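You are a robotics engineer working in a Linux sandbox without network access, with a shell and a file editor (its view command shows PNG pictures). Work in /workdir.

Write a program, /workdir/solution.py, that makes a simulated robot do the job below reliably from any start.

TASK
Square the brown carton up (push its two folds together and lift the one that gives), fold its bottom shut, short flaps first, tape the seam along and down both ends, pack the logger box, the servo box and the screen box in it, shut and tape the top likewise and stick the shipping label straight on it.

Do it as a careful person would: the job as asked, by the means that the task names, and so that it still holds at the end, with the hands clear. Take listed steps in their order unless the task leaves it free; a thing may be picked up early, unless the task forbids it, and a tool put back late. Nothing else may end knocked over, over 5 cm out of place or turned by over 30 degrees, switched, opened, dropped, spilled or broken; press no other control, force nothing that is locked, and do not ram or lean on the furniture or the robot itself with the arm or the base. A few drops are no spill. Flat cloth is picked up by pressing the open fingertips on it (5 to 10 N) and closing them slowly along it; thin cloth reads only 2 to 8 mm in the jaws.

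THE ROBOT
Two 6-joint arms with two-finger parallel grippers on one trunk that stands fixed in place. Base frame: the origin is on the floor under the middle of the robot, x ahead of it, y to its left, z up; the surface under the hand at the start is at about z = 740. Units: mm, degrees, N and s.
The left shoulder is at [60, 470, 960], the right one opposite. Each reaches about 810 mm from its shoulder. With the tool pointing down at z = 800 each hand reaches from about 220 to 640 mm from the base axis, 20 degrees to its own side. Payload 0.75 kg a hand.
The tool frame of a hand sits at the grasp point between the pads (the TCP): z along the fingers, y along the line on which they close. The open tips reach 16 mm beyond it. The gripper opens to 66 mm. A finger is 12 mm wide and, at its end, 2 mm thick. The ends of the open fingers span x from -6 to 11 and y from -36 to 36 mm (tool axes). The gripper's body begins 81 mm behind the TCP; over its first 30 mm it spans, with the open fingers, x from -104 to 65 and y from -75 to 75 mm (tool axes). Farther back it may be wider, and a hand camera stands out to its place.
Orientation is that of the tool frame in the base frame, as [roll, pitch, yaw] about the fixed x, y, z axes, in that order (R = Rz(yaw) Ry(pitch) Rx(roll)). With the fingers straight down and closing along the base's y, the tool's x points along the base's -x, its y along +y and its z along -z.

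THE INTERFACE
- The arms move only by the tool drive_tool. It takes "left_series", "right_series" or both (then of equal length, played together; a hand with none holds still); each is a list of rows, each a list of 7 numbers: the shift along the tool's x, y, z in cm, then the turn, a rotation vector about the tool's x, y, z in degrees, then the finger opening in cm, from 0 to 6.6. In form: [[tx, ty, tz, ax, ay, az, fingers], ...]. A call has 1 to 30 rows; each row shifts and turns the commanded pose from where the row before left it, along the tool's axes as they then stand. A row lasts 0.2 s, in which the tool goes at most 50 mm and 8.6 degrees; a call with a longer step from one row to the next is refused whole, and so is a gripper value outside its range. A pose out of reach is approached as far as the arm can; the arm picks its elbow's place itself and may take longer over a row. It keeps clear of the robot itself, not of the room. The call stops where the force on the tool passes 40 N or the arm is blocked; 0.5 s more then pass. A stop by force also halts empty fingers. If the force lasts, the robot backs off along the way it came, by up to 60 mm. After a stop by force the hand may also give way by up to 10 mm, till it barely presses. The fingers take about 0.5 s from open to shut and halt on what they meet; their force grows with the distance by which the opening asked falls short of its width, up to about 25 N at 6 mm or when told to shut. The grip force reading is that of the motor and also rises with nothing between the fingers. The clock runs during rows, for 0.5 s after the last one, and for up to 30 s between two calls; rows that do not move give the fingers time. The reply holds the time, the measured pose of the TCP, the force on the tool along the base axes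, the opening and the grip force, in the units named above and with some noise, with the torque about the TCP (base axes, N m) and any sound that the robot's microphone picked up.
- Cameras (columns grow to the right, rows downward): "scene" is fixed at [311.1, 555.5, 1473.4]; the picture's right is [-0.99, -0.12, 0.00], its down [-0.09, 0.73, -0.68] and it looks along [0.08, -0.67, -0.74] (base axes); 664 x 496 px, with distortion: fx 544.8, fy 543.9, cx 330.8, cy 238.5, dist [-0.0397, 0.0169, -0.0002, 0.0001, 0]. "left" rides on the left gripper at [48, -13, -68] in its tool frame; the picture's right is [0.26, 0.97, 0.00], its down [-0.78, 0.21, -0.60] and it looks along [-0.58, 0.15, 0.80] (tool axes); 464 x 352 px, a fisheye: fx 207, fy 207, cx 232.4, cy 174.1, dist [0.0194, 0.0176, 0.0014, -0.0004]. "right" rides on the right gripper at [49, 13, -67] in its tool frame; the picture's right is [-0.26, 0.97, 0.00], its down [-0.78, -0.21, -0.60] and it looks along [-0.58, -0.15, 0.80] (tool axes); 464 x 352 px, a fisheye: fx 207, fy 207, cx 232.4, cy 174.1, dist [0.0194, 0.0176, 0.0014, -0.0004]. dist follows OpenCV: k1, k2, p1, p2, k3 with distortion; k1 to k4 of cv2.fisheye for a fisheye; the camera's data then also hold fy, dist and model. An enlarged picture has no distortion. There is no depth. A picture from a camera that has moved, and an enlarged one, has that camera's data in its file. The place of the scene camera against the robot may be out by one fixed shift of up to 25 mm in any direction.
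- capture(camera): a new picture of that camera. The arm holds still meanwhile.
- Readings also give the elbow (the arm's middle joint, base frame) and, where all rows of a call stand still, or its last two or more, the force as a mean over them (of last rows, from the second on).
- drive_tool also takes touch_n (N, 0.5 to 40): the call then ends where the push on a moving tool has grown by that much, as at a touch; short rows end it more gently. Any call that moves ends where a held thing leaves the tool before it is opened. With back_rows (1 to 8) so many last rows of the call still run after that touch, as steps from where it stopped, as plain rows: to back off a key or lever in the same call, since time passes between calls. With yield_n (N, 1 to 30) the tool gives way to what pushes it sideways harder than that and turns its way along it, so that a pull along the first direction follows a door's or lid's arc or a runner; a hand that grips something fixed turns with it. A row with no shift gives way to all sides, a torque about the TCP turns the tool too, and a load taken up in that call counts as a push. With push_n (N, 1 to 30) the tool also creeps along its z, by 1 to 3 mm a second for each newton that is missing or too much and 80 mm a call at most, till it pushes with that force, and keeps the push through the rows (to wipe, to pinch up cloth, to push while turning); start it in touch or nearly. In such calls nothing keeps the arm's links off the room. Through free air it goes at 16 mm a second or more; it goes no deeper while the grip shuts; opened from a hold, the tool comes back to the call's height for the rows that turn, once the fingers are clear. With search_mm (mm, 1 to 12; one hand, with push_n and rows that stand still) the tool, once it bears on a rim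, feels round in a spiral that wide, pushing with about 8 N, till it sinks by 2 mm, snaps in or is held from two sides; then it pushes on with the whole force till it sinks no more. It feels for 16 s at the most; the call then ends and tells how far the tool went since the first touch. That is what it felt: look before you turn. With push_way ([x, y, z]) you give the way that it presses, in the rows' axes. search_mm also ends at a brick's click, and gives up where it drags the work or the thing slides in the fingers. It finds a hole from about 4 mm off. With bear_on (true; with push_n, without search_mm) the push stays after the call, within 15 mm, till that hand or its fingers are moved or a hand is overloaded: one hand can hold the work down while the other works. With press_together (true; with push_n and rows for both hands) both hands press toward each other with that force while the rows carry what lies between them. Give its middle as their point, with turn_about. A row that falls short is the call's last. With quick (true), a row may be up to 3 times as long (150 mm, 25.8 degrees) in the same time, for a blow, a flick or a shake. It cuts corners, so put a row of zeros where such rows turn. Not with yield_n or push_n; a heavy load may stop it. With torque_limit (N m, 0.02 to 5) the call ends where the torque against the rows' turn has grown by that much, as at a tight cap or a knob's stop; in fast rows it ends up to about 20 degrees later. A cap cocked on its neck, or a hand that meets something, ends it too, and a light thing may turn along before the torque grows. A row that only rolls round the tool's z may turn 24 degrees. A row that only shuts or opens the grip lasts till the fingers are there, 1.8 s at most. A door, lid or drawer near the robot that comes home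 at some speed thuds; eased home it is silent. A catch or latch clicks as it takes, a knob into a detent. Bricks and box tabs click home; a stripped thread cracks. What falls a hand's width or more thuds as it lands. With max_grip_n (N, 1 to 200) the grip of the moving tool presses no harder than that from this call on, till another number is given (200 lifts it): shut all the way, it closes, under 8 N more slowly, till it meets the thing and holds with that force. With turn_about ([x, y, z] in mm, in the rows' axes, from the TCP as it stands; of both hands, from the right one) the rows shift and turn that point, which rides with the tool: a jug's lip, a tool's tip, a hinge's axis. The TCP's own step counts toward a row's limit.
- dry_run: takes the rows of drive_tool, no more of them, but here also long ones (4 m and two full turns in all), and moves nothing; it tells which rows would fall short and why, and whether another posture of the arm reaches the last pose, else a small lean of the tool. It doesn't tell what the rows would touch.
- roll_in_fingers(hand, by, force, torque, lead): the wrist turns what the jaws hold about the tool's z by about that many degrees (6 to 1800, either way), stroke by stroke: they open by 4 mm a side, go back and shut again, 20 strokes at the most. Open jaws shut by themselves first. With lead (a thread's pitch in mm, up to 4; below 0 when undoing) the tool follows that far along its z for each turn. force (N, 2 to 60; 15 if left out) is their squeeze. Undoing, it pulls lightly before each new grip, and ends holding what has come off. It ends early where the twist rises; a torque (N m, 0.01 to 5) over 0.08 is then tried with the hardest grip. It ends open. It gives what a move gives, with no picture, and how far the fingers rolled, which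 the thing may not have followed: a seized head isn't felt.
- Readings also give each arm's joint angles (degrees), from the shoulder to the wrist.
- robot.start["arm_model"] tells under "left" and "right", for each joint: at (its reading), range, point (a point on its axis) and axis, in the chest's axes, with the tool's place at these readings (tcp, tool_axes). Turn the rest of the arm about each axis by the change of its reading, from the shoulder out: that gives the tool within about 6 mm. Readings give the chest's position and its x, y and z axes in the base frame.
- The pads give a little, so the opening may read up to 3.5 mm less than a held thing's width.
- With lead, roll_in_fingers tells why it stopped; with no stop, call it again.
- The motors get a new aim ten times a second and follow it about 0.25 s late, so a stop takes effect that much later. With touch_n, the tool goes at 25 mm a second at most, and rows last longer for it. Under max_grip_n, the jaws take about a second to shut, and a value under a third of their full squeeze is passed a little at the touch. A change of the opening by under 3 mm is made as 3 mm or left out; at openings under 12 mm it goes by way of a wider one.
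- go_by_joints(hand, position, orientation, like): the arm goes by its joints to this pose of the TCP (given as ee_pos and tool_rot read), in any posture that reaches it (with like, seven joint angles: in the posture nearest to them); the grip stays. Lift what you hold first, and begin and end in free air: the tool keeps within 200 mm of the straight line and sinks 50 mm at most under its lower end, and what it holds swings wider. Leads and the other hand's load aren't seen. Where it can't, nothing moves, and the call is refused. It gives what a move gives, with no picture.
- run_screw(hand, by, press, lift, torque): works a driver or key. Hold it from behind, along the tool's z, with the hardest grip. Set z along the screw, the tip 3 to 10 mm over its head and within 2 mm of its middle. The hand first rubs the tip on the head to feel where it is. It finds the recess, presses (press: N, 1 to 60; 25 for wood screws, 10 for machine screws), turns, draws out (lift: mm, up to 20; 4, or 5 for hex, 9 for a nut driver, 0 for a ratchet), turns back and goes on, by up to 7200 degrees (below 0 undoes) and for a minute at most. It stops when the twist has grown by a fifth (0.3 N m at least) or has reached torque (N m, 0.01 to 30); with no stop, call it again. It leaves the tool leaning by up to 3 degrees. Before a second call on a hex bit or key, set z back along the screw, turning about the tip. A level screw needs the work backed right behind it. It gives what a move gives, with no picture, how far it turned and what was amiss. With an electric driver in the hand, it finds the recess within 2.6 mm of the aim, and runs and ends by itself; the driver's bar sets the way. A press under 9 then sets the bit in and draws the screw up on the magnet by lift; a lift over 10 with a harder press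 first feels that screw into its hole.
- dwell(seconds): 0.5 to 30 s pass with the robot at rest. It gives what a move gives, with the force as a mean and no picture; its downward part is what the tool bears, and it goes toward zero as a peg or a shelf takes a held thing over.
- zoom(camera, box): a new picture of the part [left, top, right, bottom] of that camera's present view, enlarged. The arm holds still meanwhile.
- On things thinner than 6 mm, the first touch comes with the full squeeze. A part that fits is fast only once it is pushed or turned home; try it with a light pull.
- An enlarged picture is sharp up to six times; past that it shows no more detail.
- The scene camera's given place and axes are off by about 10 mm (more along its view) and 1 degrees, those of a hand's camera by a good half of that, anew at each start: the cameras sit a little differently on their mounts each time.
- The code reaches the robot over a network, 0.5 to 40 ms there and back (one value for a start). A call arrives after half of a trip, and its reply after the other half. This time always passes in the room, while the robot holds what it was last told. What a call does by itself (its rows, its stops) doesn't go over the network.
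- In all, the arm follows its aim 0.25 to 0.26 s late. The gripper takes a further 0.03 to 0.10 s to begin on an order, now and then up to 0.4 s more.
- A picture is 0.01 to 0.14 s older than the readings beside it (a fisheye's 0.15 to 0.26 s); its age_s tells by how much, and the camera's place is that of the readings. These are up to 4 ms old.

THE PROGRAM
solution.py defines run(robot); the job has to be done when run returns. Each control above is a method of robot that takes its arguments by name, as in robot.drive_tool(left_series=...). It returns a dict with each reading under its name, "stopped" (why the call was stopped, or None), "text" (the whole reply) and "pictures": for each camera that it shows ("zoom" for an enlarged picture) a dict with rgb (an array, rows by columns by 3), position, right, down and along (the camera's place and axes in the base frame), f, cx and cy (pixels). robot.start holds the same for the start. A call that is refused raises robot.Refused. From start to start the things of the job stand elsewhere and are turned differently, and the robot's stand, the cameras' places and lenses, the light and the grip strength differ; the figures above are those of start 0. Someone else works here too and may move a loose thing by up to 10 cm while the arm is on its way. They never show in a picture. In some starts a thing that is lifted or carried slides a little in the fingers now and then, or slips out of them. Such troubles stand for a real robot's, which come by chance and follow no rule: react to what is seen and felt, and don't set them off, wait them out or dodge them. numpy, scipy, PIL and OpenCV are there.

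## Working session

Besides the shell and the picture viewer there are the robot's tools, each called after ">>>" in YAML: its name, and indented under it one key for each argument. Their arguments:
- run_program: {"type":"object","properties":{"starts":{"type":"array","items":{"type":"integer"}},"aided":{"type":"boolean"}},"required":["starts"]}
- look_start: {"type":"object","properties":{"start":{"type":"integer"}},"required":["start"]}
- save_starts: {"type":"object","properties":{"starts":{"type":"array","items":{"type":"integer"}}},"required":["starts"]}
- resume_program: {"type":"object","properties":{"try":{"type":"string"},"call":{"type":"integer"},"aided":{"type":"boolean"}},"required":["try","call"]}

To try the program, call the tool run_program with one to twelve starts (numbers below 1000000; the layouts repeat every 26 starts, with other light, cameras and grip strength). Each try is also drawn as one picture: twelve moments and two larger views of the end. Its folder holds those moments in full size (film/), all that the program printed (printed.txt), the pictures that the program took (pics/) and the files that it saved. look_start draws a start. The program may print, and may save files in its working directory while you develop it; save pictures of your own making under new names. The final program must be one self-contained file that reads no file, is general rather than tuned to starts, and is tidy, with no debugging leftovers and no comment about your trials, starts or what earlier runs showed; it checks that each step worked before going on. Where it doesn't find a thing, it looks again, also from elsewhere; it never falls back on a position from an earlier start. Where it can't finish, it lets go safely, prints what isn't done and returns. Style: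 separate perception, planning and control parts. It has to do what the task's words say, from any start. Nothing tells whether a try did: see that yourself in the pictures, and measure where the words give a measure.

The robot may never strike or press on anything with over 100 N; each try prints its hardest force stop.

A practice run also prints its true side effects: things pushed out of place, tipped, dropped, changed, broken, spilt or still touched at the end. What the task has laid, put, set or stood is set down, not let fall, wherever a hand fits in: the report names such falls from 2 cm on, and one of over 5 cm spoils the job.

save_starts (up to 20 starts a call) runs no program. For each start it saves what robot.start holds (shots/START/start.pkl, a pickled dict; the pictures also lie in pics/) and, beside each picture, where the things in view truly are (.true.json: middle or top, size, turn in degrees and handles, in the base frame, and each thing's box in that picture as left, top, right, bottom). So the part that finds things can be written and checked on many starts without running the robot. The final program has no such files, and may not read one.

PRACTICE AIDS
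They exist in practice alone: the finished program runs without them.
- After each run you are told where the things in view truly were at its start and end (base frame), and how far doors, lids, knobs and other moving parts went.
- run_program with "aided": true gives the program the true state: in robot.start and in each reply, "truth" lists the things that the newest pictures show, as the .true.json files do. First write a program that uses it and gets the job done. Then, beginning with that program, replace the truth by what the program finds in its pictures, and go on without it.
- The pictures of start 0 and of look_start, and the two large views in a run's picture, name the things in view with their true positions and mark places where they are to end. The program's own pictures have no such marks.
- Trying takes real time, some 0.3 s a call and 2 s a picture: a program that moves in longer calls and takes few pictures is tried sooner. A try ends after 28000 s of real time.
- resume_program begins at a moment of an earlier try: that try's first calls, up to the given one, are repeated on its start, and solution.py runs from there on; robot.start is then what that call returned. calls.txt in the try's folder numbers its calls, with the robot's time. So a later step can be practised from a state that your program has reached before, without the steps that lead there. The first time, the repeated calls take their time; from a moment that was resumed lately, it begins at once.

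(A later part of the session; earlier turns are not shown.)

```bash
cd /workdir && cat dev/see.py
```

```text
"""perception"""
import cv2
from functools import partial
from scipy.ndimage import map_coordinates, uniform_filter1d
from plan import *

BOARD, FLAP = 3.5, 75.0
MAT = vec(.30, .45, .336)


def colours(rgb):
    """Masks of the colours that the things of the job have, in a balanced picture."""
    h, s, v = cv2.cvtColor(cv2.GaussianBlur(rgb, (0, 0), .6), cv2.COLOR_RGB2HSV).transpose(2, 0, 1)
    return dict(card=(h > 18) & (h < 47) & (s > .3) & (v > .2), teal=(h > 160) & (h < 192) & (s > .55) & (v > .12),
                blue=(h > 194) & (h < 232) & (s > .58) & (v > .1), white=(s < .23) & (v > .42) & ((h < 100) | (h > 170) | (s < .13)),
                red=((h < 19) | (h > 325)) & (s > .4) & (v > .06), roll=((h < 46) | (h > 345)) & (s > .48) & (v > .13),
                table=(h > 95) & (h < 230) & (s > .2) & (s < .6) & (v > .15), mat=(h > 95) & (h < 170) & (s > .2) & (s < .5) & (v > .15))


class Eye:
    """A hand's camera: its lens, its colour balance and its place on the hand."""

    def __init__(self, arm, picture):
        self.arm, self.f, self.centre = arm, vec(picture['f'], picture['fy']), vec(picture['cx'], picture['cy'])
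        self.mount = arm.reading.inv() @ Pose(picture['position'], np.c_[picture['right'], picture['down'], picture['along']])
        self.shift = np.zeros(6)
        self.gain = np.ones(3)
        self.angle = np.linspace(0, 1.6, 800)
        self.radius = self.angle * np.polyval([*picture['dist'][::-1], 1], self.angle ** 2)

    def pixels(self, q):
        r = np.hypot(q[..., 0], q[..., 1]) + 1e-9
        return q[..., :2] * (np.interp(np.arctan2(r, q[..., 2]), self.angle, self.radius) / r)[..., None] * self.f + self.centre

    def rays(self, uv):
        d = (uv - self.centre) / self.f
        r = np.linalg.norm(d, axis=-1, keepdims=True) + 1e-9
        angle = np.interp(r, self.radius, self.angle)
        return np.concatenate([d / r * np.sin(angle), np.cos(angle)], -1)

    def balance(self, views):
        """Set the colour balance by the green mat."""
        rgb = np.vstack([v.raw[::2, ::2] for v in views]).astype(np.float32) / 255
        for _ in range(2):
            mat = colours(rgb * self.gain.astype(np.float32))['mat']
            self.gain = MAT / np.median(rgb[mat], 0)
        for v in views:
            v.develop()


class View:
    """A picture, with the arm's readings and the parts of it that the robot itself does not cover."""

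    def __init__(self, eye, rgb, other=None):
        self.eye, self.q, self.gap, self.slop = eye, eye.arm.q, eye.arm.gap, np.zeros(6)
        self.raw, self.other = rgb, other
        self.develop()
        self.place()
        self.cover()

    def develop(self):
        self.rgb = (self.raw * self.eye.gain / 255).astype(np.float32)
        self.masks = colours(self.rgb)

    def place(self):
        arm = self.eye.arm
        tool, points, dirs = chain(arm.side, self.q + arm.offset)
        self.tool, self.points, self.dirs = arm.base @ tool, points[[0, 1, 2, 3, 4, 5, 0, 0]], np.vstack([dirs, X, Y])
        self.pose = (self.tool @ self.eye.mount.nudged(self.eye.shift)).nudged(self.slop)

    def cover(self):
        rows, columns = self.rgb.shape[:2]
        free = np.zeros((rows, columns), np.uint8)
        cv2.circle(free, self.eye.centre.astype(int), int(self.eye.f[0] * 1.08), 1, -1)
        free[:3] = free[rows - 25:] = 0
        mount = self.eye.mount.nudged(self.eye.shift)
        free[self.eye.rays(np.indices((columns, rows)).T) @ mount.R[2] < .17] = 0
        for s in (1, -1):
            finger = (np.vstack([FINGER, FINGER[-4:] - 22 * Z]) + Y * self.gap / 2) * vec(1, s, 1)
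            outline = cv2.convexHull(self.eye.pixels(mount.local(finger)).astype(np.int32))
            cv2.fillPoly(free, [outline], 0)
            cv2.polylines(free, [outline], True, 0, 9)
        for ball in () if self.other is None else self.other:
            if self.pose.local(ball[:3])[2] > 0:
                cv2.circle(free, self.pixels(ball[:3]).astype(int), int(self.eye.f[0] * ball[3] / norm(ball[:3] - self.pose.p)) + 2, 0, -1)
        self.free = free

    def pixels(self, points):
        return self.eye.pixels(self.pose.local(points))

    def read(self, image, uv):
        return map_coordinates(image.astype(np.float32), [uv[..., 1], uv[..., 0]], order=1)


class Thing:
    """A model made of blocks. shape(state) gives (pose, half size, colour) of each; spread is how unsure the state is."""

    def __init__(self, shape, state, spread, level=TABLE, turns=()):
        self.shape, self.state, self.spread = shape, np.array(state, float), np.array(spread, float)
        self.level, self.turns, self.share = level, turns, 0

    def blocks(self, change=0):
        parts = self.shape(self.state + change)
        return np.array([b[0].p for b in parts]), np.array([b[0].R for b in parts]), np.array([b[1] for b in parts]), [b[2] for b in parts]


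def stand(state, z=TABLE):
    return Pose((state[0], state[1], z), turn(Z * state[2]))


def carton_slabs(skew=90., flaps=np.zeros(8)):
    """(pose, half size) of each wall, its bottom flap and its top flap; x runs along the carton, y to its top."""
    d = vec(cosd(skew), 0, sind(skew)) * 75
    hinges = [-110 * X - d, 110 * X - d, 110 * X + d, -110 * X + d]
    slabs = []
    for i in range(4):
        a, b = hinges[i], hinges[(i + 1) % 4]
        along = unit(b - a)
        inward = cross(along, Y)
        length, height = norm(b - a) / 2, (45.5, 41.7)[i % 2]
        middle = (a + b - inward * BOARD) / 2
        slabs.append((Pose(middle, np.c_[along, Y, inward]), vec(length, height, BOARD / 2)))
        for end, fold in ((-Y, flaps[i]), (Y, flaps[i + 4])):
            out = end * cosd(fold) + inward * sind(fold)
            slabs.append((Pose(middle + end * height + out * FLAP / 2, np.c_[along, out, cross(along, out)]),
                          vec(length - BOARD, FLAP / 2, BOARD / 2)))
    return slabs


def lying_carton(state):
    """x, y and turn of the wall that lies on the table, and the angle at its folds."""
    frame = stand(state, TABLE + BOARD) @ Pose(vec(cosd(state[3]), 0, sind(state[3])) * 75)
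    return [(frame @ pose, half, 'card') for pose, half in carton_slabs(state[3])]


UPRIGHT = np.c_[-Y, -Z, X]


def placed_carton(attitude, height, lower, state):
    """x, y and turn of its middle, the angle at its folds and those of the near, right, far and left flap of one end."""
    frame = stand(state, height) @ Pose(R=attitude)
    return [(frame @ pose, half, 'card') for pose, half in carton_slabs(state[3], np.r_[state[4:], [lower] * 4])]


def box_shape(size, colour, state):
    return [(stand(state, TABLE + size[2] / 2), vec(*size) / 2, colour)]


def first_hits(origin, rays, centres, frames, halves):
    """Distance along each ray to each block (inf where it misses)."""
    o = np.einsum('bi,bij->bj', origin - centres, frames)[:, None]
    d = rays @ frames
    d = np.where(np.abs(d) < 1e-9, 1e-9, d)
    middle, half = -o / d, halves[:, None] / np.abs(d)
    enter, leave = (middle - half).max(2), (middle + half).min(2)
    return np.where((enter < leave) & (enter > 0), enter, np.inf)


def outline(view, centres, frames, halves, names, step=5):
    """Points where one colour ends in the view: block, place on it, pixel and outward direction."""
    eye = np.einsum('bi,bij->bj', view.pose.p - centres, frames)
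    block, place, way = [], [], []
    for b, (o, h) in enumerate(zip(eye, halves)):
        for axis in np.flatnonzero((h > 4) & (names[b] != 'dark')):
            i, j = (axis + 1) % 3, (axis + 2) % 3
            n = int(np.clip(2 * h[axis] * view.eye.f[0] / norm(o) / step, 2, 30))
            for si, sj in ((1, 1), (1, -1), (-1, 1), (-1, -1)):
                if (si * o[i] > h[i]) != (sj * o[j] > h[j]):
                    p = np.zeros((n, 3))
                    p[:, axis], p[:, i], p[:, j] = np.linspace(-1, 1, n + 2)[1:-1] * h[axis], si * h[i], sj * h[j]
                    block += [b] * n
                    way += [axis] * n
                    place.append(p)
    block, place = np.array(block), np.vstack(place)
    points = centres[block] + np.einsum('nij,nj->ni', frames[block], place)
    uv = view.pixels(points)
    along = view.pixels(points + frames[block, :, way]) - uv
    out = np.c_[-along[:, 1], along[:, 0]] / (np.linalg.norm(along, axis=1, keepdims=True) + 1e-9)
    keep = view.read(view.free, uv) > .99
    block, place, uv, out = block[keep], place[keep], uv[keep], out[keep]
    def first(offset):
        t = first_hits(view.pose.p, view.eye.rays(uv + out * offset) @ view.pose.R.T, centres, frames, halves)
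        return np.where(np.isfinite(t.min(0)), t.argmin(0), -1)
    out[first(.1) == block] *= -1
    kinds = np.array([*names, ''])
    keep = (first(-.1) == block) & (kinds[first(.1)] != kinds[block]) & (kinds[first(2.5)] != kinds[block])
    return block[keep], place[keep], uv[keep], out[keep]


def edges(view, kinds, uv, out, reach):
    """How far along out each colour truly ends (pixels), and whether that could be told."""
    s = np.arange(-reach - 4, reach + 4.1, .5)
    line = uv[:, None] + out[:, None] * s[:, None]
    inside = np.zeros(line.shape[:2])
    for kind in set(kinds):
        inside[kinds == kind] = view.read(view.masks[kind], line[kinds == kind])
    share, free = uniform_filter1d(inside, 5), uniform_filter1d(view.read(view.free, line), 9)
    score = share[:, 4:-12] * (1 - share[:, 12:-4]) * (free[:, 8:-8] > .99)
    best = (score * (1 - .3 * (s[8:-8] / reach) ** 2)).argmax(1)
    rows = np.arange(len(uv))
    offset, good = s[8:-8][best], score[rows, best] > .6
    for _ in range(2):
        near = uv[:, None] + out[:, None] * (offset[:, None] + np.linspace(-2.5, 2.5, 11))[..., None]
        profile = np.stack([view.read(view.rgb[..., c], near) for c in range(3)], -1)
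        contrast = profile[:, :2].mean(1) - profile[:, -2:].mean(1)
        mix = np.einsum('nkc,nc->nk', profile - profile[:, -2:].mean(1, keepdims=True), contrast) / (np.sum(contrast ** 2, 1, keepdims=True) + 1e-9)
        offset = offset + np.clip(np.clip(mix, 0, 1)[:, 1:-1].sum(1) * .5 - 2.25, -1.5, 1.5)
    return offset, good & (np.linalg.norm(contrast, axis=1) > .06)


SLOP = vec(.5, .5, .5, .1, .1, .1)
ARM_SPREAD, MOUNT_SPREAD = vec(.6, .6, .6, 2, 1.2, 4, 2.5, 2.5, 2.5, .5, .5), vec(6, 6, 8, .6, .6, .6)


def fit(views, things, reaches, calibrate=False, slop=SLOP, around=(), doubt=1):
    """Bring the things' outlines onto the pictures' edges; gives for each thing the share of its outline that was found."""
    hiding = [(*t.blocks()[:3], ['dark'] * len(t.blocks()[3])) for t in around]
    eyes = list(dict.fromkeys(v.eye for v in views)) if calibrate else []
    groups = [(t, 'state', t.spread * doubt) for t in things] + [(v, 'slop', slop) for v in views]
    groups += [g for e in eyes for g in ((e.arm, 'errors', ARM_SPREAD), (e, 'shift', MOUNT_SPREAD))]
    ends = np.cumsum([len(g[2]) for g in groups])
    span = {g[0]: slice(end - len(g[2]), end) for g, end in zip(groups, ends)}
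    spread = np.concatenate([g[2] for g in groups]) + 1e-6
    x = np.concatenate([getattr(owner, name) for owner, name, _ in groups])
    prior = np.where(np.arange(len(x)) < ends[len(things) - 1], x, 0)
    for reach in reaches:
        parts = [t.blocks() for t in things] + hiding
        centres, frames, halves = (np.concatenate([p[k] for p in parts]) for k in range(3))
        names, owner = np.concatenate([p[3] for p in parts]), np.concatenate([[k] * len(p[3]) for k, p in enumerate(parts)])
        first = np.cumsum([0] + [len(p[3]) for p in parts])
        moves = [(k, span[t].start + i, *(a - b for a, b in zip(t.blocks(np.eye(len(t.state))[i] * .01)[:2], parts[k])))
                 for k, t in enumerate(things) for i in np.flatnonzero(t.spread)]
        rows, errors, whose, tried = [], [], [], np.zeros(len(things))
        for v in views:
            block, place, uv, out = outline(v, centres, frames, halves, names)
            tried += np.bincount(owner[block], minlength=len(things))
            if not len(block):
                continue
            offset, good = edges(v, names[block], uv, out, reach)
            block, place, uv, out = block[good], place[good], uv[good], out[good]
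            points = centres[block] + np.einsum('nij,nj->ni', frames[block], place)
            slope = np.stack([((v.pixels(points + d * .1) - uv) * out).sum(1) * 10 for d in np.eye(3)], 1)
            J = np.zeros((len(block), len(x)))
            for k, column, shift, swing in moves:
                mine = owner[block] == k
                b = block[mine] - first[k]
                J[mine, column] = ((shift[b] + np.einsum('nij,nj->ni', swing[b], place[mine])) * slope[mine]).sum(1) * 100
            camera = -np.c_[slope, np.radians(np.cross(points - v.pose.p, slope))]
            J[:, span[v]] = camera
            if calibrate:
                J[:, span[v.eye]] = np.c_[camera[:, :3] @ v.tool.R, camera[:, 3:] @ v.tool.R]
                turns = camera @ np.c_[np.radians(np.cross(v.dirs, v.pose.p - v.points)), v.dirs].T
                J[:, span[v.eye.arm]] = np.c_[turns[:, :6], camera[:, :3], turns[:, 6:]]
            rows.append(J), errors.append(offset[good]), whose.append(owner[block])
        if not rows:
            return np.zeros(len(things))
        J, error, whose = np.vstack(rows), np.concatenate(errors), np.concatenate(whose)
        step = np.zeros(len(x))
        for scale in (reach / 2, reach / 4, reach / 6):
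            weight = 1 / (1 + ((error - J @ step) / max(scale, .4)) ** 2) / max(scale, .6) ** 2
            normal = J.T @ (J * weight[:, None]) + np.diag(spread ** -2)
            step = np.linalg.solve(normal, J.T @ (error * weight) + (prior - x) / spread ** 2)
        x = x + step
        for item, name, _ in groups:
            setattr(item, name, x[span[item]])
        for v in views:
            v.place()
    fit.last = dict(normal=normal - np.diag(spread ** -2), error=error - J @ step, cov=np.linalg.inv(normal), span=span, whose=whose, tried=tried) #dbg
    return np.bincount(whose[np.abs(error - J @ step) < 1], minlength=len(things)) / np.maximum(tried, 12)


ROLLER = vec(142, -51, 0)
GUN_PARTS = [(Pose((-88, -17, 0)), vec(65, 10, 20), 'roll')] + [
    (Pose((38, 7.5, 0), turn(Z * a)), vec(54.5, 10.8, 25), 'roll') for a in np.arange(0, 180, 22.5)] + [(Pose(ROLLER), vec(11, 11, 25), 'dark')]


def gun_shape(state):
    return [(stand(state, TABLE + 29) @ pose, half, colour) for pose, half, colour in GUN_PARTS]


def label_shape(state):
    frame = stand(state, TABLE + 75)
    return [(frame, vec(57, 38, .3), 'white'), (frame @ Pose((26, 0, -38)), vec(59, 60, 37), 'dark')]


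GRID = np.stack(np.meshgrid(np.arange(60, 820, 4.), np.arange(-760, 760, 4.), indexing='ij'), -1)


def solid(mask, convex):
    """The mask without the holes that print leaves in it."""
    mask = cv2.morphologyEx(mask.astype(np.uint8), cv2.MORPH_CLOSE, np.ones((5, 5)))
    for contour in cv2.findContours(mask, cv2.RETR_EXTERNAL, cv2.CHAIN_APPROX_SIMPLE)[0]:
        if cv2.contourArea(contour) < 8000:
            cv2.fillPoly(mask, [cv2.convexHull(contour) if convex else contour], 1)
    return mask


def search(views, thing, taken=()):
    """Likely states of a thing, best first, from where its colour fills all views at the height of its top."""
    centres, frames, halves, names = Thing(thing.shape, np.r_[0, 0, 0, thing.state[3:]], thing.spread).blocks()
    points = np.dstack([GRID, np.full(GRID.shape[:2], thing.level)])
    hits, seen = np.zeros((2, *GRID.shape[:2]), np.float32)
    for v in views:
        uv = v.pixels(points)
        sight = v.pose.p - points
        free = v.read(v.free, uv) * (sight[..., 2] / np.linalg.norm(sight, axis=2)) ** 3
        hits += free * v.read(solid(v.masks[names[0]], names[0] in ('teal', 'blue')), uv)
        seen += free
    filled = (hits / (seen + .05)) ** 2
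    for block in taken:
        filled[depth(points.reshape(-1, 3), block).reshape(filled.shape) < 4] = 0
    corners = centres[:, None] + np.einsum('bij,bkj->bki', frames, halves[:, None] * np.array(list(np.ndindex(2, 2, 2))) * 2 - halves[:, None])
    corners, found = corners[np.array(names) == names[0]], []
    size = int(np.abs(corners[..., :2]).max() * 1.5 / 4) + 8
    for angle in thing.turns:
        inside = np.zeros((2 * size + 1,) * 2, np.uint8)
        for part in corners @ turn(Z * angle).T:
            cv2.fillConvexPoly(inside, cv2.convexHull(np.int32(np.round(part[:, 1::-1] / 4 + size))), 1)
        rim = cv2.dilate(inside, np.ones((9, 9))) - inside
        score = cv2.filter2D(filled, -1, inside / inside.sum() - rim / rim.sum(), borderType=cv2.BORDER_CONSTANT)
        at = np.unravel_index(score.argmax(), score.shape)
        found.append((score[at], np.r_[GRID[at], angle, thing.state[3:]]))
    return [state for _, state in sorted(found, key=lambda f: -f[0])]


def clutter(views, known):
    """For each place of the grid, the distance to the nearest one that shows neither bare table nor a known block."""
    points = np.dstack([GRID, np.full(GRID.shape[:2], TABLE)])
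    bare = np.zeros(GRID.shape[:2], bool)
    for v in views:
        uv = v.pixels(points)
        bare |= v.read(v.free & cv2.erode(v.masks['table'].astype(np.uint8), np.ones((3, 3))), uv) > .99
    for pose, half in known:
        bare |= depth(points.reshape(-1, 3), (pose, half + 80 * Z)).reshape(bare.shape) < 15
    return 4 * cv2.distanceTransform(cv2.morphologyEx(bare.astype(np.uint8), cv2.MORPH_CLOSE, np.ones((6, 6))), cv2.DIST_L2, 3)


def taped(views, top):
    """For each millimetre up the near end, along the seam and down the far end: whether tape is seen on it."""
    s, x = np.meshgrid(np.arange(-170., 171), (-46, -38, -12, 12, 38, 46))
    down = np.maximum(np.abs(s) - 113.5, 0)
    points = top.at(np.dstack([x, np.clip(s, -113.5, 113.5), 1.75 - down]))
    outward = np.where(down[..., None] > 0, np.sign(s)[..., None] * top.R[:, 1], Z)
    votes = np.zeros(s.shape[1])
    for v in views:
        sight, uv = v.pose.p - points, v.pixels(points)
        facing = (outward * sight).sum(2) / np.linalg.norm(sight, axis=2) * v.read(v.free, uv)
        pale = v.read(v.rgb[..., 2], uv) / (v.read(v.rgb[..., 0], uv) + .01)
        votes += np.where(pale[2:4].max(0) < .65 * np.median(pale[[0, 1, 4, 5]], 0), 1, -1) * np.maximum(facing.min(0) - .15, 0)
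    return uniform_filter1d(votes, 5) > 0


BOXES = {'logger box': (vec(120, 55, 40), 'teal'), 'servo box': (vec(75, 50, 34), 'blue'), 'screen box': (vec(80, 50, 30), 'white')}
SURE = .45


class Scene:
    """The things of the job, and where they were last seen."""

    def __init__(self):
        spread = (20, 20, 10)
        self.things = {'carton': Thing(lying_carton, (0, 0, 0, 2.5), (*spread, .1), TABLE + 6, range(-170, -9, 5)),
                       'label': Thing(label_shape, (0, 0, 0), spread, TABLE + 75, range(-60, 61, 10)),
                       'tape gun': Thing(gun_shape, (0, 0, 0), spread, TABLE + 50, range(0, 360, 10))}
        for name, (size, colour) in BOXES.items():
            self.things[name] = Thing(partial(box_shape, size, colour), (0, 0, 0), spread, TABLE + size[2] - 2, range(0, 180, 10))
        self.known = set()

    def __getitem__(self, name):
        return self.things[name]

    def others(self, *names):
        return [t for n, t in self.things.items() if n in self.known and n not in names]

    def blocks(self, *but):
        return [b[:2] for t in self.others(*but) for b in t.shape(t.state)]

    def survey(self, views):
        """Find all things, and with their help the errors of the arms and the cameras; gives the names of those not found."""
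        eyes = dict.fromkeys(v.eye for v in views)
        for eye in eyes:
            eye.balance([v for v in views if v.eye is eye])
        self.known.clear()
        carton = self['carton']
        carton.state = search(views, carton)[0]
        if fit(views, [carton], (30, 25, 20, 12, 8, 5, 3), True, 2 * SLOP)[0] > SURE:
            for v in views:
                v.cover()
            for name in self.things:
                self.find(name, views)
            fit(views, self.others(), (3, 2, 2), True)
            self.clutter = clutter(views, self.blocks())
        return [n for n in self.things if n not in self.known]

    def bare(self, points):
        """Whether these places are well away from the table's edge and from all that is no part of the job."""
        return map_coordinates(self.clutter, ((points[:, :2] - GRID[0, 0]) / 4).T, order=0).min() > 35

    def set_carton(self, attitude, height, lower, state):
        spread = (20, 20, 10, 2, 6, 6, 6, 6)
        self.things['carton'] = Thing(partial(placed_carton, attitude, height, lower), state, spread, height, range(int(state[2]) - 45, int(state[2]) + 46, 5))

    def track(self, name, views, reaches=(6, 4, 3, 2), start=None, doubt=1):
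        """Fit a thing from where it is believed to be; True if the pictures bear the result out."""
        thing = self[name]
        before, thing.state = thing.state, thing.state if start is None else start
        thing.share = fit(views, [thing], reaches, around=self.others(name), doubt=doubt)[0]
        if thing.share < SURE:
            thing.state = before
            return False
        self.known.add(name)
        return True

    def find(self, name, views):
        """Search the whole table for a thing."""
        taken = [] if name == 'carton' else [(pose, half + 40 * Z) for pose, half in self.blocks(name, 'carton')]
        return any(self.track(name, views, (10, 6, 4, 3, 2), state) for state in search(views, self[name], taken)[:3])
```

```bash
cd /workdir && sed -n 1,330p dev/job2.py
```

```text
from ways import *
from itertools import chain as chained

SOLE = vec(0, -43, 0)


class Worker(Control):
    """The two hands with their cameras."""

    def __init__(self, robot):
        super().__init__(robot)
        self.eyes = {s: Eye(self[s], robot.start['pictures'][s]) for s in SIDES}
        self.scene = Scene()
        self.held = {s: () for s in SIDES}
        self.overview = []

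    def obstacles(self):
        wall = min(-600, self.scene['tape gun'].state[1] - 140)
        return [*ROOM, *self.scene.blocks(), (Pose((0, wall - 300, 1000)), vec(1500, 300, 1000)),
                (Pose((500, 0, TABLE)), vec(1000, 1500, 40 if self.scene.known else 80))]

    def body(self, side):
        return balls(side, self[side].q + self[side].offset, self.held[side])

    def travel(self, side, end):
        """Go to these joint angles round all that is known."""
        for _ in range(3):
            q = self[side].q + self[side].offset
            vias = [q, *route(side, q, end, self.obstacles(), self.body(OTHER[side]), self.held[side])]
            if all(self.jump(side, fk(side, q), q) for a, b in zip(vias, vias[1:]) for q in hops(side, a, b)):
                return
        raise Failed(f'the {side} arm is blocked')

    def fingers(self, wait=3, **grip):
        self.move(dict.fromkeys(grip), grip=grip, wait=wait)

    def enter(self, side, path, grip=None):
        """Go to the first pose of path by the joints, in the posture that suits the whole path."""
        room, q = posture(side, path)
        self.log('enter', side, round(room), q) #dbg
        if room < 0:
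            raise Failed(f'the {side} hand cannot reach {path[-1].p.round()}')
        if grip is not None and grip != self[side].grip:
            self.fingers(0, **{side: grip})
        self.travel(side, q)

    def park(self, *sides):
        for s in sides:
            q = ik(s, Pose((300, SIGN[s] * 400, 1000), DOWN), NATURAL)
            if np.abs(q - self[s].q).max() > 10:
                self.travel(s, q)

    def ease(self, *sides):
        for s in sides:
            self[s].ease()

    def look(self, side):
        self.call('dwell', seconds=.5)
        return View(self.eyes[side], self.call('capture', camera=side)['pictures'][side]['rgb'], self.body(OTHER[side]))

    def look_from(self, side, target, bearing, distance=320, dip=55):
        """A view of the target from about that bearing, in a list; the list is empty if there is no such place for the hand."""
        for off, more in product((0, 15, -15, 30, -30), (0, -10)):
            room, q = posture(side, [lookout(side, target, bearing + off, distance, dip + more)], NATURAL)
            if room > 10 and clearance(balls(side, q, self.held[side]), self.obstacles(), self.body(OTHER[side])) > 35:
                self.travel(side, q)
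                return [self.look(side)]
        return []

    def look_over(self, sides=SIDES, poses=dict.fromkeys(SIDES, ())):
        """Views of the whole table, with one arm out of the way at a time."""
        views = []
        for s in sides:
            self.park(*set(sides) - {s})
            for q in poses[s]:
                self.travel(s, vec(*q))
                views.append(self.look(s))
            for x, y, way in PATCHES[s]:
                views += self.look_from(s, vec(x, y, TABLE), way, 340, 60)
        self.park('right')
        return views

    def locate(self, name, sides=SIDES):
        """Look for a thing where it was, then all over the table."""
        thing = self.scene[name]
        target = vec(*thing.state[:2], TABLE)
        side = min(sides, key=lambda s: norm(target - shoulder(s)))
        self.park(*set(sides) - {side})
        views = self.look_from(side, target, bearing(side, target))
        if not (views and (self.scene.track(name, views) or self.scene.find(name, views)) or self.scene.find(name, self.look_over(sides))):
            raise Failed(f'the {name} is not to be found')

    def still_there(self, name, *sides, doubt=1):
        """Whether the hands, from where they are, see the thing about where it was."""
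        before = self.scene[name].state
        seen = self.scene.track(name, [self.look(s) for s in sides], doubt=doubt)
        self.compare(name) #dbg
        return seen and np.abs(self.scene[name].state - before)[:3].max() < 6

    def watch_carton(self, reaches=(14, 10, 6, 4, 3, 2)):
        """Measure the carton from both sides; False if it is not as it was believed to be."""
        carton, views = self.scene['carton'], []
        target = carton.blocks()[0].mean(0)
        for way in (65, 20):
            for s in SIDES:
                views += self.look_from(s, target, -SIGN[s] * way, 380, 45)
            if views and self.scene.track('carton', views, reaches) and carton.share > .6:
                self.compare('carton') #dbg
                return True
        self.compare('carton') #dbg
        return False

    def locate_carton(self):
        if not (self.watch_carton() or self.scene.find('carton', self.look_over()) and self.watch_carton()):
            raise Failed('the carton is not to be found')


class Job(Worker):
    def steps(self):
        return [('finding the things', self.survey), ('making room', self.make_room), ('squaring the carton', self.square),
                ('standing the carton up', self.stand_up), *self.closing('bottom'), ('turning the carton over', self.turn_over),
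                ('bringing the carton before the robot', lambda: self.carry(desk(self.opening().p[2]))),
                *((f'packing the {name}', partial(self.pack, name)) for name in BOXES), *self.closing('top'),
                ('finding the carton', self.locate_carton), ('taking the label', self.take_label), ('sticking the label on', self.stick_label)]

    def closing(self, end):
        return [(f'folding the short {end} flaps', self.fold_flaps),
                ('bringing the carton to the tape gun', lambda: self.carry(bench(self.opening().p[2]), end == 'top')),
                (f'folding the long {end} flaps', self.shut_long_flaps), ('taking the tape gun', self.take_gun), (f'taping the {end}', self.tape),
                ('putting the tape gun back', self.return_gun)]

    def survey(self):
        self.fingers(0, left=66, right=66)
        for _ in range(2):
            self.overview += self.look_over(SIDES, SURVEY)
            missing = self.scene.survey(self.overview)
            self.keep('survey', self.overview) #dbg
            for n in self.scene.things: self.compare(n) #dbg
            if not missing:
                return
        raise Failed(f'the {missing[0]} is not to be found')

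    def box(self, name):
        return self.scene[name].shape(self.scene[name].state)[0][0]

    def carry_box(self, name, way):
        """Take a box and set it down as planned; False if it had moved or got away."""
        side, size, arm = way.side, way.size, self[way.side]
        planned = self.box(name)
        self.park(OTHER[side])
        self.enter(side, way.path, 66)
        if not self.still_there(name, side):
            return False
        take = self.box(name) @ planned.inv() @ way.take
        self.move({side: take - take.R[:, 2] * 25})
        self.trim(side)
        if self.move({side: take}, speed=50):
            self.trim(side)
            self.show('at box', side) #dbg
            self.fingers(4, **{side: 0})
            self.log('gap', arm.gap) #dbg
        holding = lambda: abs(arm.gap - size[1]) < 8 and arm.grip == 0
        if holding():
            arm.load = (.1, 20 * Z)
            self.move({side: way.high}, speed=120)
        placed = holding()
        if placed:
            self.trim(side, tol=2)
            self.in_hand(name, side) #dbg
            self.move({side: way.put + Z * 15}, speed=80)
            self.trim(side, free=[Z], tries=1)
            self.move({side: way.put}, speed=40)
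            self.show('put', side) #dbg
            placed = holding()
            self.scene[name].state = vec(*way.end.p[:2], atand(way.end.R[1, 0], way.end.R[0, 0]))
        arm.load = (0, Z)
        self.fingers(**{side: min(66, size[1] + 9)})
        self.move({side: [arm.goal + Z * 30, way.high[-1] + Z * 20] if placed else arm.goal + Z * 40}, speed=100)
        return placed

    def drag_box(self, name, side, press, shift):
        """Draw a box along the table under the fingertips."""
        self.park(OTHER[side])
        self.enter(side, [press + Z * 50, press, press + shift], 0)
        if self.still_there(name, side):
            self.move({side: press + Z * 12})
            self.trim(side)
            self.move({side: press}, push={side: (-6 * Z, TIP)}, speed=30, wait=1)
            self.show('pressed', side) #dbg
            self.move({side: press + shift}, push={side: (4 * unit(shift) - 6 * Z, TIP)}, speed=40)
            self.show('dragged', side) #dbg
            self.ease(side)
            self.move({side: self[side].pose + Z * 50})
            self.scene[name].state = self.scene[name].state + shift

    def stage(self, astray, reserved):
        """Bring the boxes that are astray to places from which they can be packed."""
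        for _ in range(8):
            names = [n for n in BOXES if astray(n)]
            carton = self.scene.blocks(*(n for n in self.scene.things if n != 'carton'))
            lifts = ((n, plan_staging(n, self.box(n), self.scene.blocks(n, 'carton'), carton, reserved, self.scene.bare)) for n in names)
            drags = ((n, plan_drag(n, self.box(n), self.scene.blocks(n))) for n in names)
            name, way = next(((n, w) for n, w in chained(lifts, drags) if w), (None, None))
            if way is None:
                self.log('left', names) #dbg
                return
            if isinstance(way, Transfer):
                self.log('stage', name, way.side, way.end.p, 'room', way.room, 'tilt', np.degrees(np.arccos(-way.take.R[2, 2])), 'z', way.high[-1].p[2]) #dbg
                if self.carry_box(name, way) and self.still_there(name, way.side):
                    continue
            else:
                self.log('drag', name, way[0], way[2], 'tilt', np.degrees(np.arccos(-way[1].R[2, 2]))) #dbg
                self.drag_box(name, *way)
            self.locate(name)
            self.compare(name) #dbg

    def make_room(self):
        """Clear the boxes from the middle of the table and bring the flat carton there."""
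        carton = self.scene['carton']
        within = lambda name, blocks: clearance(footprint(name, self.box(name)), blocks) < 0
        for _ in range(5):
            start = stand(carton.state)
            if norm(start.p - FLAT.p) < 25 and abs(carton.state[2] + 90) < 8:
                break
            grips, end = plan_slide(start, self.scene.blocks('carton', *BOXES))
            reserved = WORK + [(p @ Pose((35, 0, 0)), vec(270, 125, 100)) for p in slide_way(start, end)]
            self.stage(lambda n: within(n, reserved), reserved)
            self.slide(start, end, grips)
            self.locate_carton()
        else:
            raise Failed('the flat carton does not come to the middle')
        self.stage(lambda n: within(n, WORK) or not plan_packing(n, self.box(n), desk(833), self.scene.blocks(n, 'carton')), WORK)

    def slide(self, start, end, grips):
        """Clamp the flat carton between its folds and carry it just above the table."""
        self.log('grips', grips['left'].p, grips['left'].R[:, 2], grips['right'].p, grips['right'].R[:, 0]) #dbg
        hands = lambda carton, out=0: {s: carton @ (grips[s] - X * SIGN[s] * out) for s in SIDES}
        way = [p + Z * 8 for p in filled(slide_way(start, end))]
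        self.park(*SIDES)
        for s in SIDES:
            self.enter(s, [hands(start, 8)[s] + Z * 70] + [hands(p)[s] for p in way], 0)
        if not self.still_there('carton', *SIDES):
            return
        start = stand(self.scene['carton'].state)
        self.move({s: p + Z * 12 for s, p in hands(start, 8).items()}, speed=80)
        self.trim(*SIDES)
        self.move(hands(start, 6), speed=30)
        self.trim(*SIDES, tol=1)
        self.show('beside') #dbg
        press = lambda poses: {s: ([p.R[:, 0] * SIGN[s] * 8 for p in poses], TIP) for s in SIDES}
        self.move(hands(start), speed=20)
        self.move(hands(start), push=press([start]), wait=2)
        self.show('clamped') #dbg
        self.move({s: [hands(p)[s] for p in way] for s in SIDES}, push=press(way), speed=70, spin=15)
        self.show('carried') #dbg
        self.move(hands(end), speed=30)
        self.scene['carton'].state = vec(*end.p[:2], -90, 2.5)
        self.ease(*SIDES)
        self.move(hands(end))
        self.move({s: [p + Z * 3, p + Z * 80] for s, p in hands(end, 15).items()}, speed=80)

    def square(self):
        carton = self.scene['carton']
        for height in (7.5, 6, 9, 7.5, 5, 8.5):
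            if carton.state[3] < 10:
                self.push_folds(height)
            carton.spread[3] = 10
            if self.watch_carton() and carton.state[3] > 80:
                return
            carton.state[3], carton.spread[3] = 2.5, .1
            self.locate_carton()
            self.make_room()
        raise Failed('the folds do not give')

    def push_folds(self, height):
        """Push the folds together, lift the right one and lead it over until the creases keep the carton square."""
        left, right, carton = self['left'], self['right'], self.scene['carton']
        self.park(*SIDES)
        for s in SIDES:
            self.enter(s, [stand(carton.state) @ fold_tips(s, 10, z) for z in (80, 0)], 0)
        if not self.still_there('carton', *SIDES):
            return
        frame = stand(carton.state)
        u, v = frame.R[:, 0], frame.R[:, 1]
        tips = lambda z: {s: frame @ fold_tips(s, out, z) for s, out in (('left', 5), ('right', 14))}
        self.move(tips(12), speed=80)
        self.trim(*SIDES)
        self.move(tips(-2), speed=30)
        height += right.pose.at(0, 0, 16)[2] - TABLE
        self.log('tip on table', left.pose.at(0, 0, 16)[2] - TABLE, right.pose.at(0, 0, 16)[2] - TABLE) #dbg
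        self.move({'right': frame @ fold_tips('right', 6, height)}, speed=30)
        self.trim('right', tol=.6)
        for out in range(-1, -60, -3):
            for arm in (left, right):
                arm.fix[:3] -= .5 * v * (arm.error[:3] @ v)
            right.fix[2] -= .5 * right.error[2]
            self.move({'right': frame @ fold_tips('right', out, height), 'left': left.goal + u * 1.5 * (out < -9)}, speed=30, relax=False)
            if (right.force - left.force) @ u > 43:
                break
        self.show(f'pushed {out}'); self.flaps() #dbg
        self.move({'right': right.goal + Z * 24}, speed=15, relax=False)
        self.show('lifted'); self.flaps() #dbg
        tip = right.pose.at(0, 0, 16)
        hinge = tip - Z * (tip[2] - TABLE - 4.5) - u * np.sqrt(150 ** 2 - (tip[2] - TABLE - 4.5) ** 2)

        def arc(angle, r=142):
            tilt = np.interp(angle, (90, 140), (47, 22))
            return finger(hinge + r * (u * cosd(angle) + Z * sind(angle)), axes(-u * sind(tilt) - Z * cosd(tilt), x=-v))
        def lead(angles):
            for angle in angles:
                right.fix[:3] -= .4 * v * (right.error[:3] @ v)
                self.move({'right': arc(angle)}, speed=50, relax=False)
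        self.ease(*SIDES)
        stop = left.pose - Z * 2
        for angle, force in ((18, 12), (28, 9), (40, 4), (52, 0)):
            self.move({'right': arc(angle), 'left': stop}, push={s: (SIGN[s] * force * u, TIP) for s in SIDES}, speed=30, relax=False)
            self.show(angle); self.flaps() #dbg
        lead((66, 80, 95))
        self.show('upright'); self.flaps() #dbg
        self.move({'left': [stop - u * 15 + Z * 15, stop - u * 140 + Z * 220]})
        lead((108, 120, 130, 138))
        self.show('over'); self.flaps() #dbg
        self.call('dwell', seconds=20)
        self.move({'right': [arc(a, min(143 + (138 - a) * .7, 175)) for a in range(130, 55, -10)]}, speed=60)
        self.move({'right': right.goal + Z * 60})
        carton.state = vec(*(hinge - 110 * u)[:2], carton.state[2], 92)

    def quarter_turn(self, start, end, wall, point, grip, roll):
        """Clamp the carton between the fingertips of both hands on the walls at +-wall, and set it down turned."""
        up = start.R[2] * cosd(roll) + end.R[2] * sind(roll)
```

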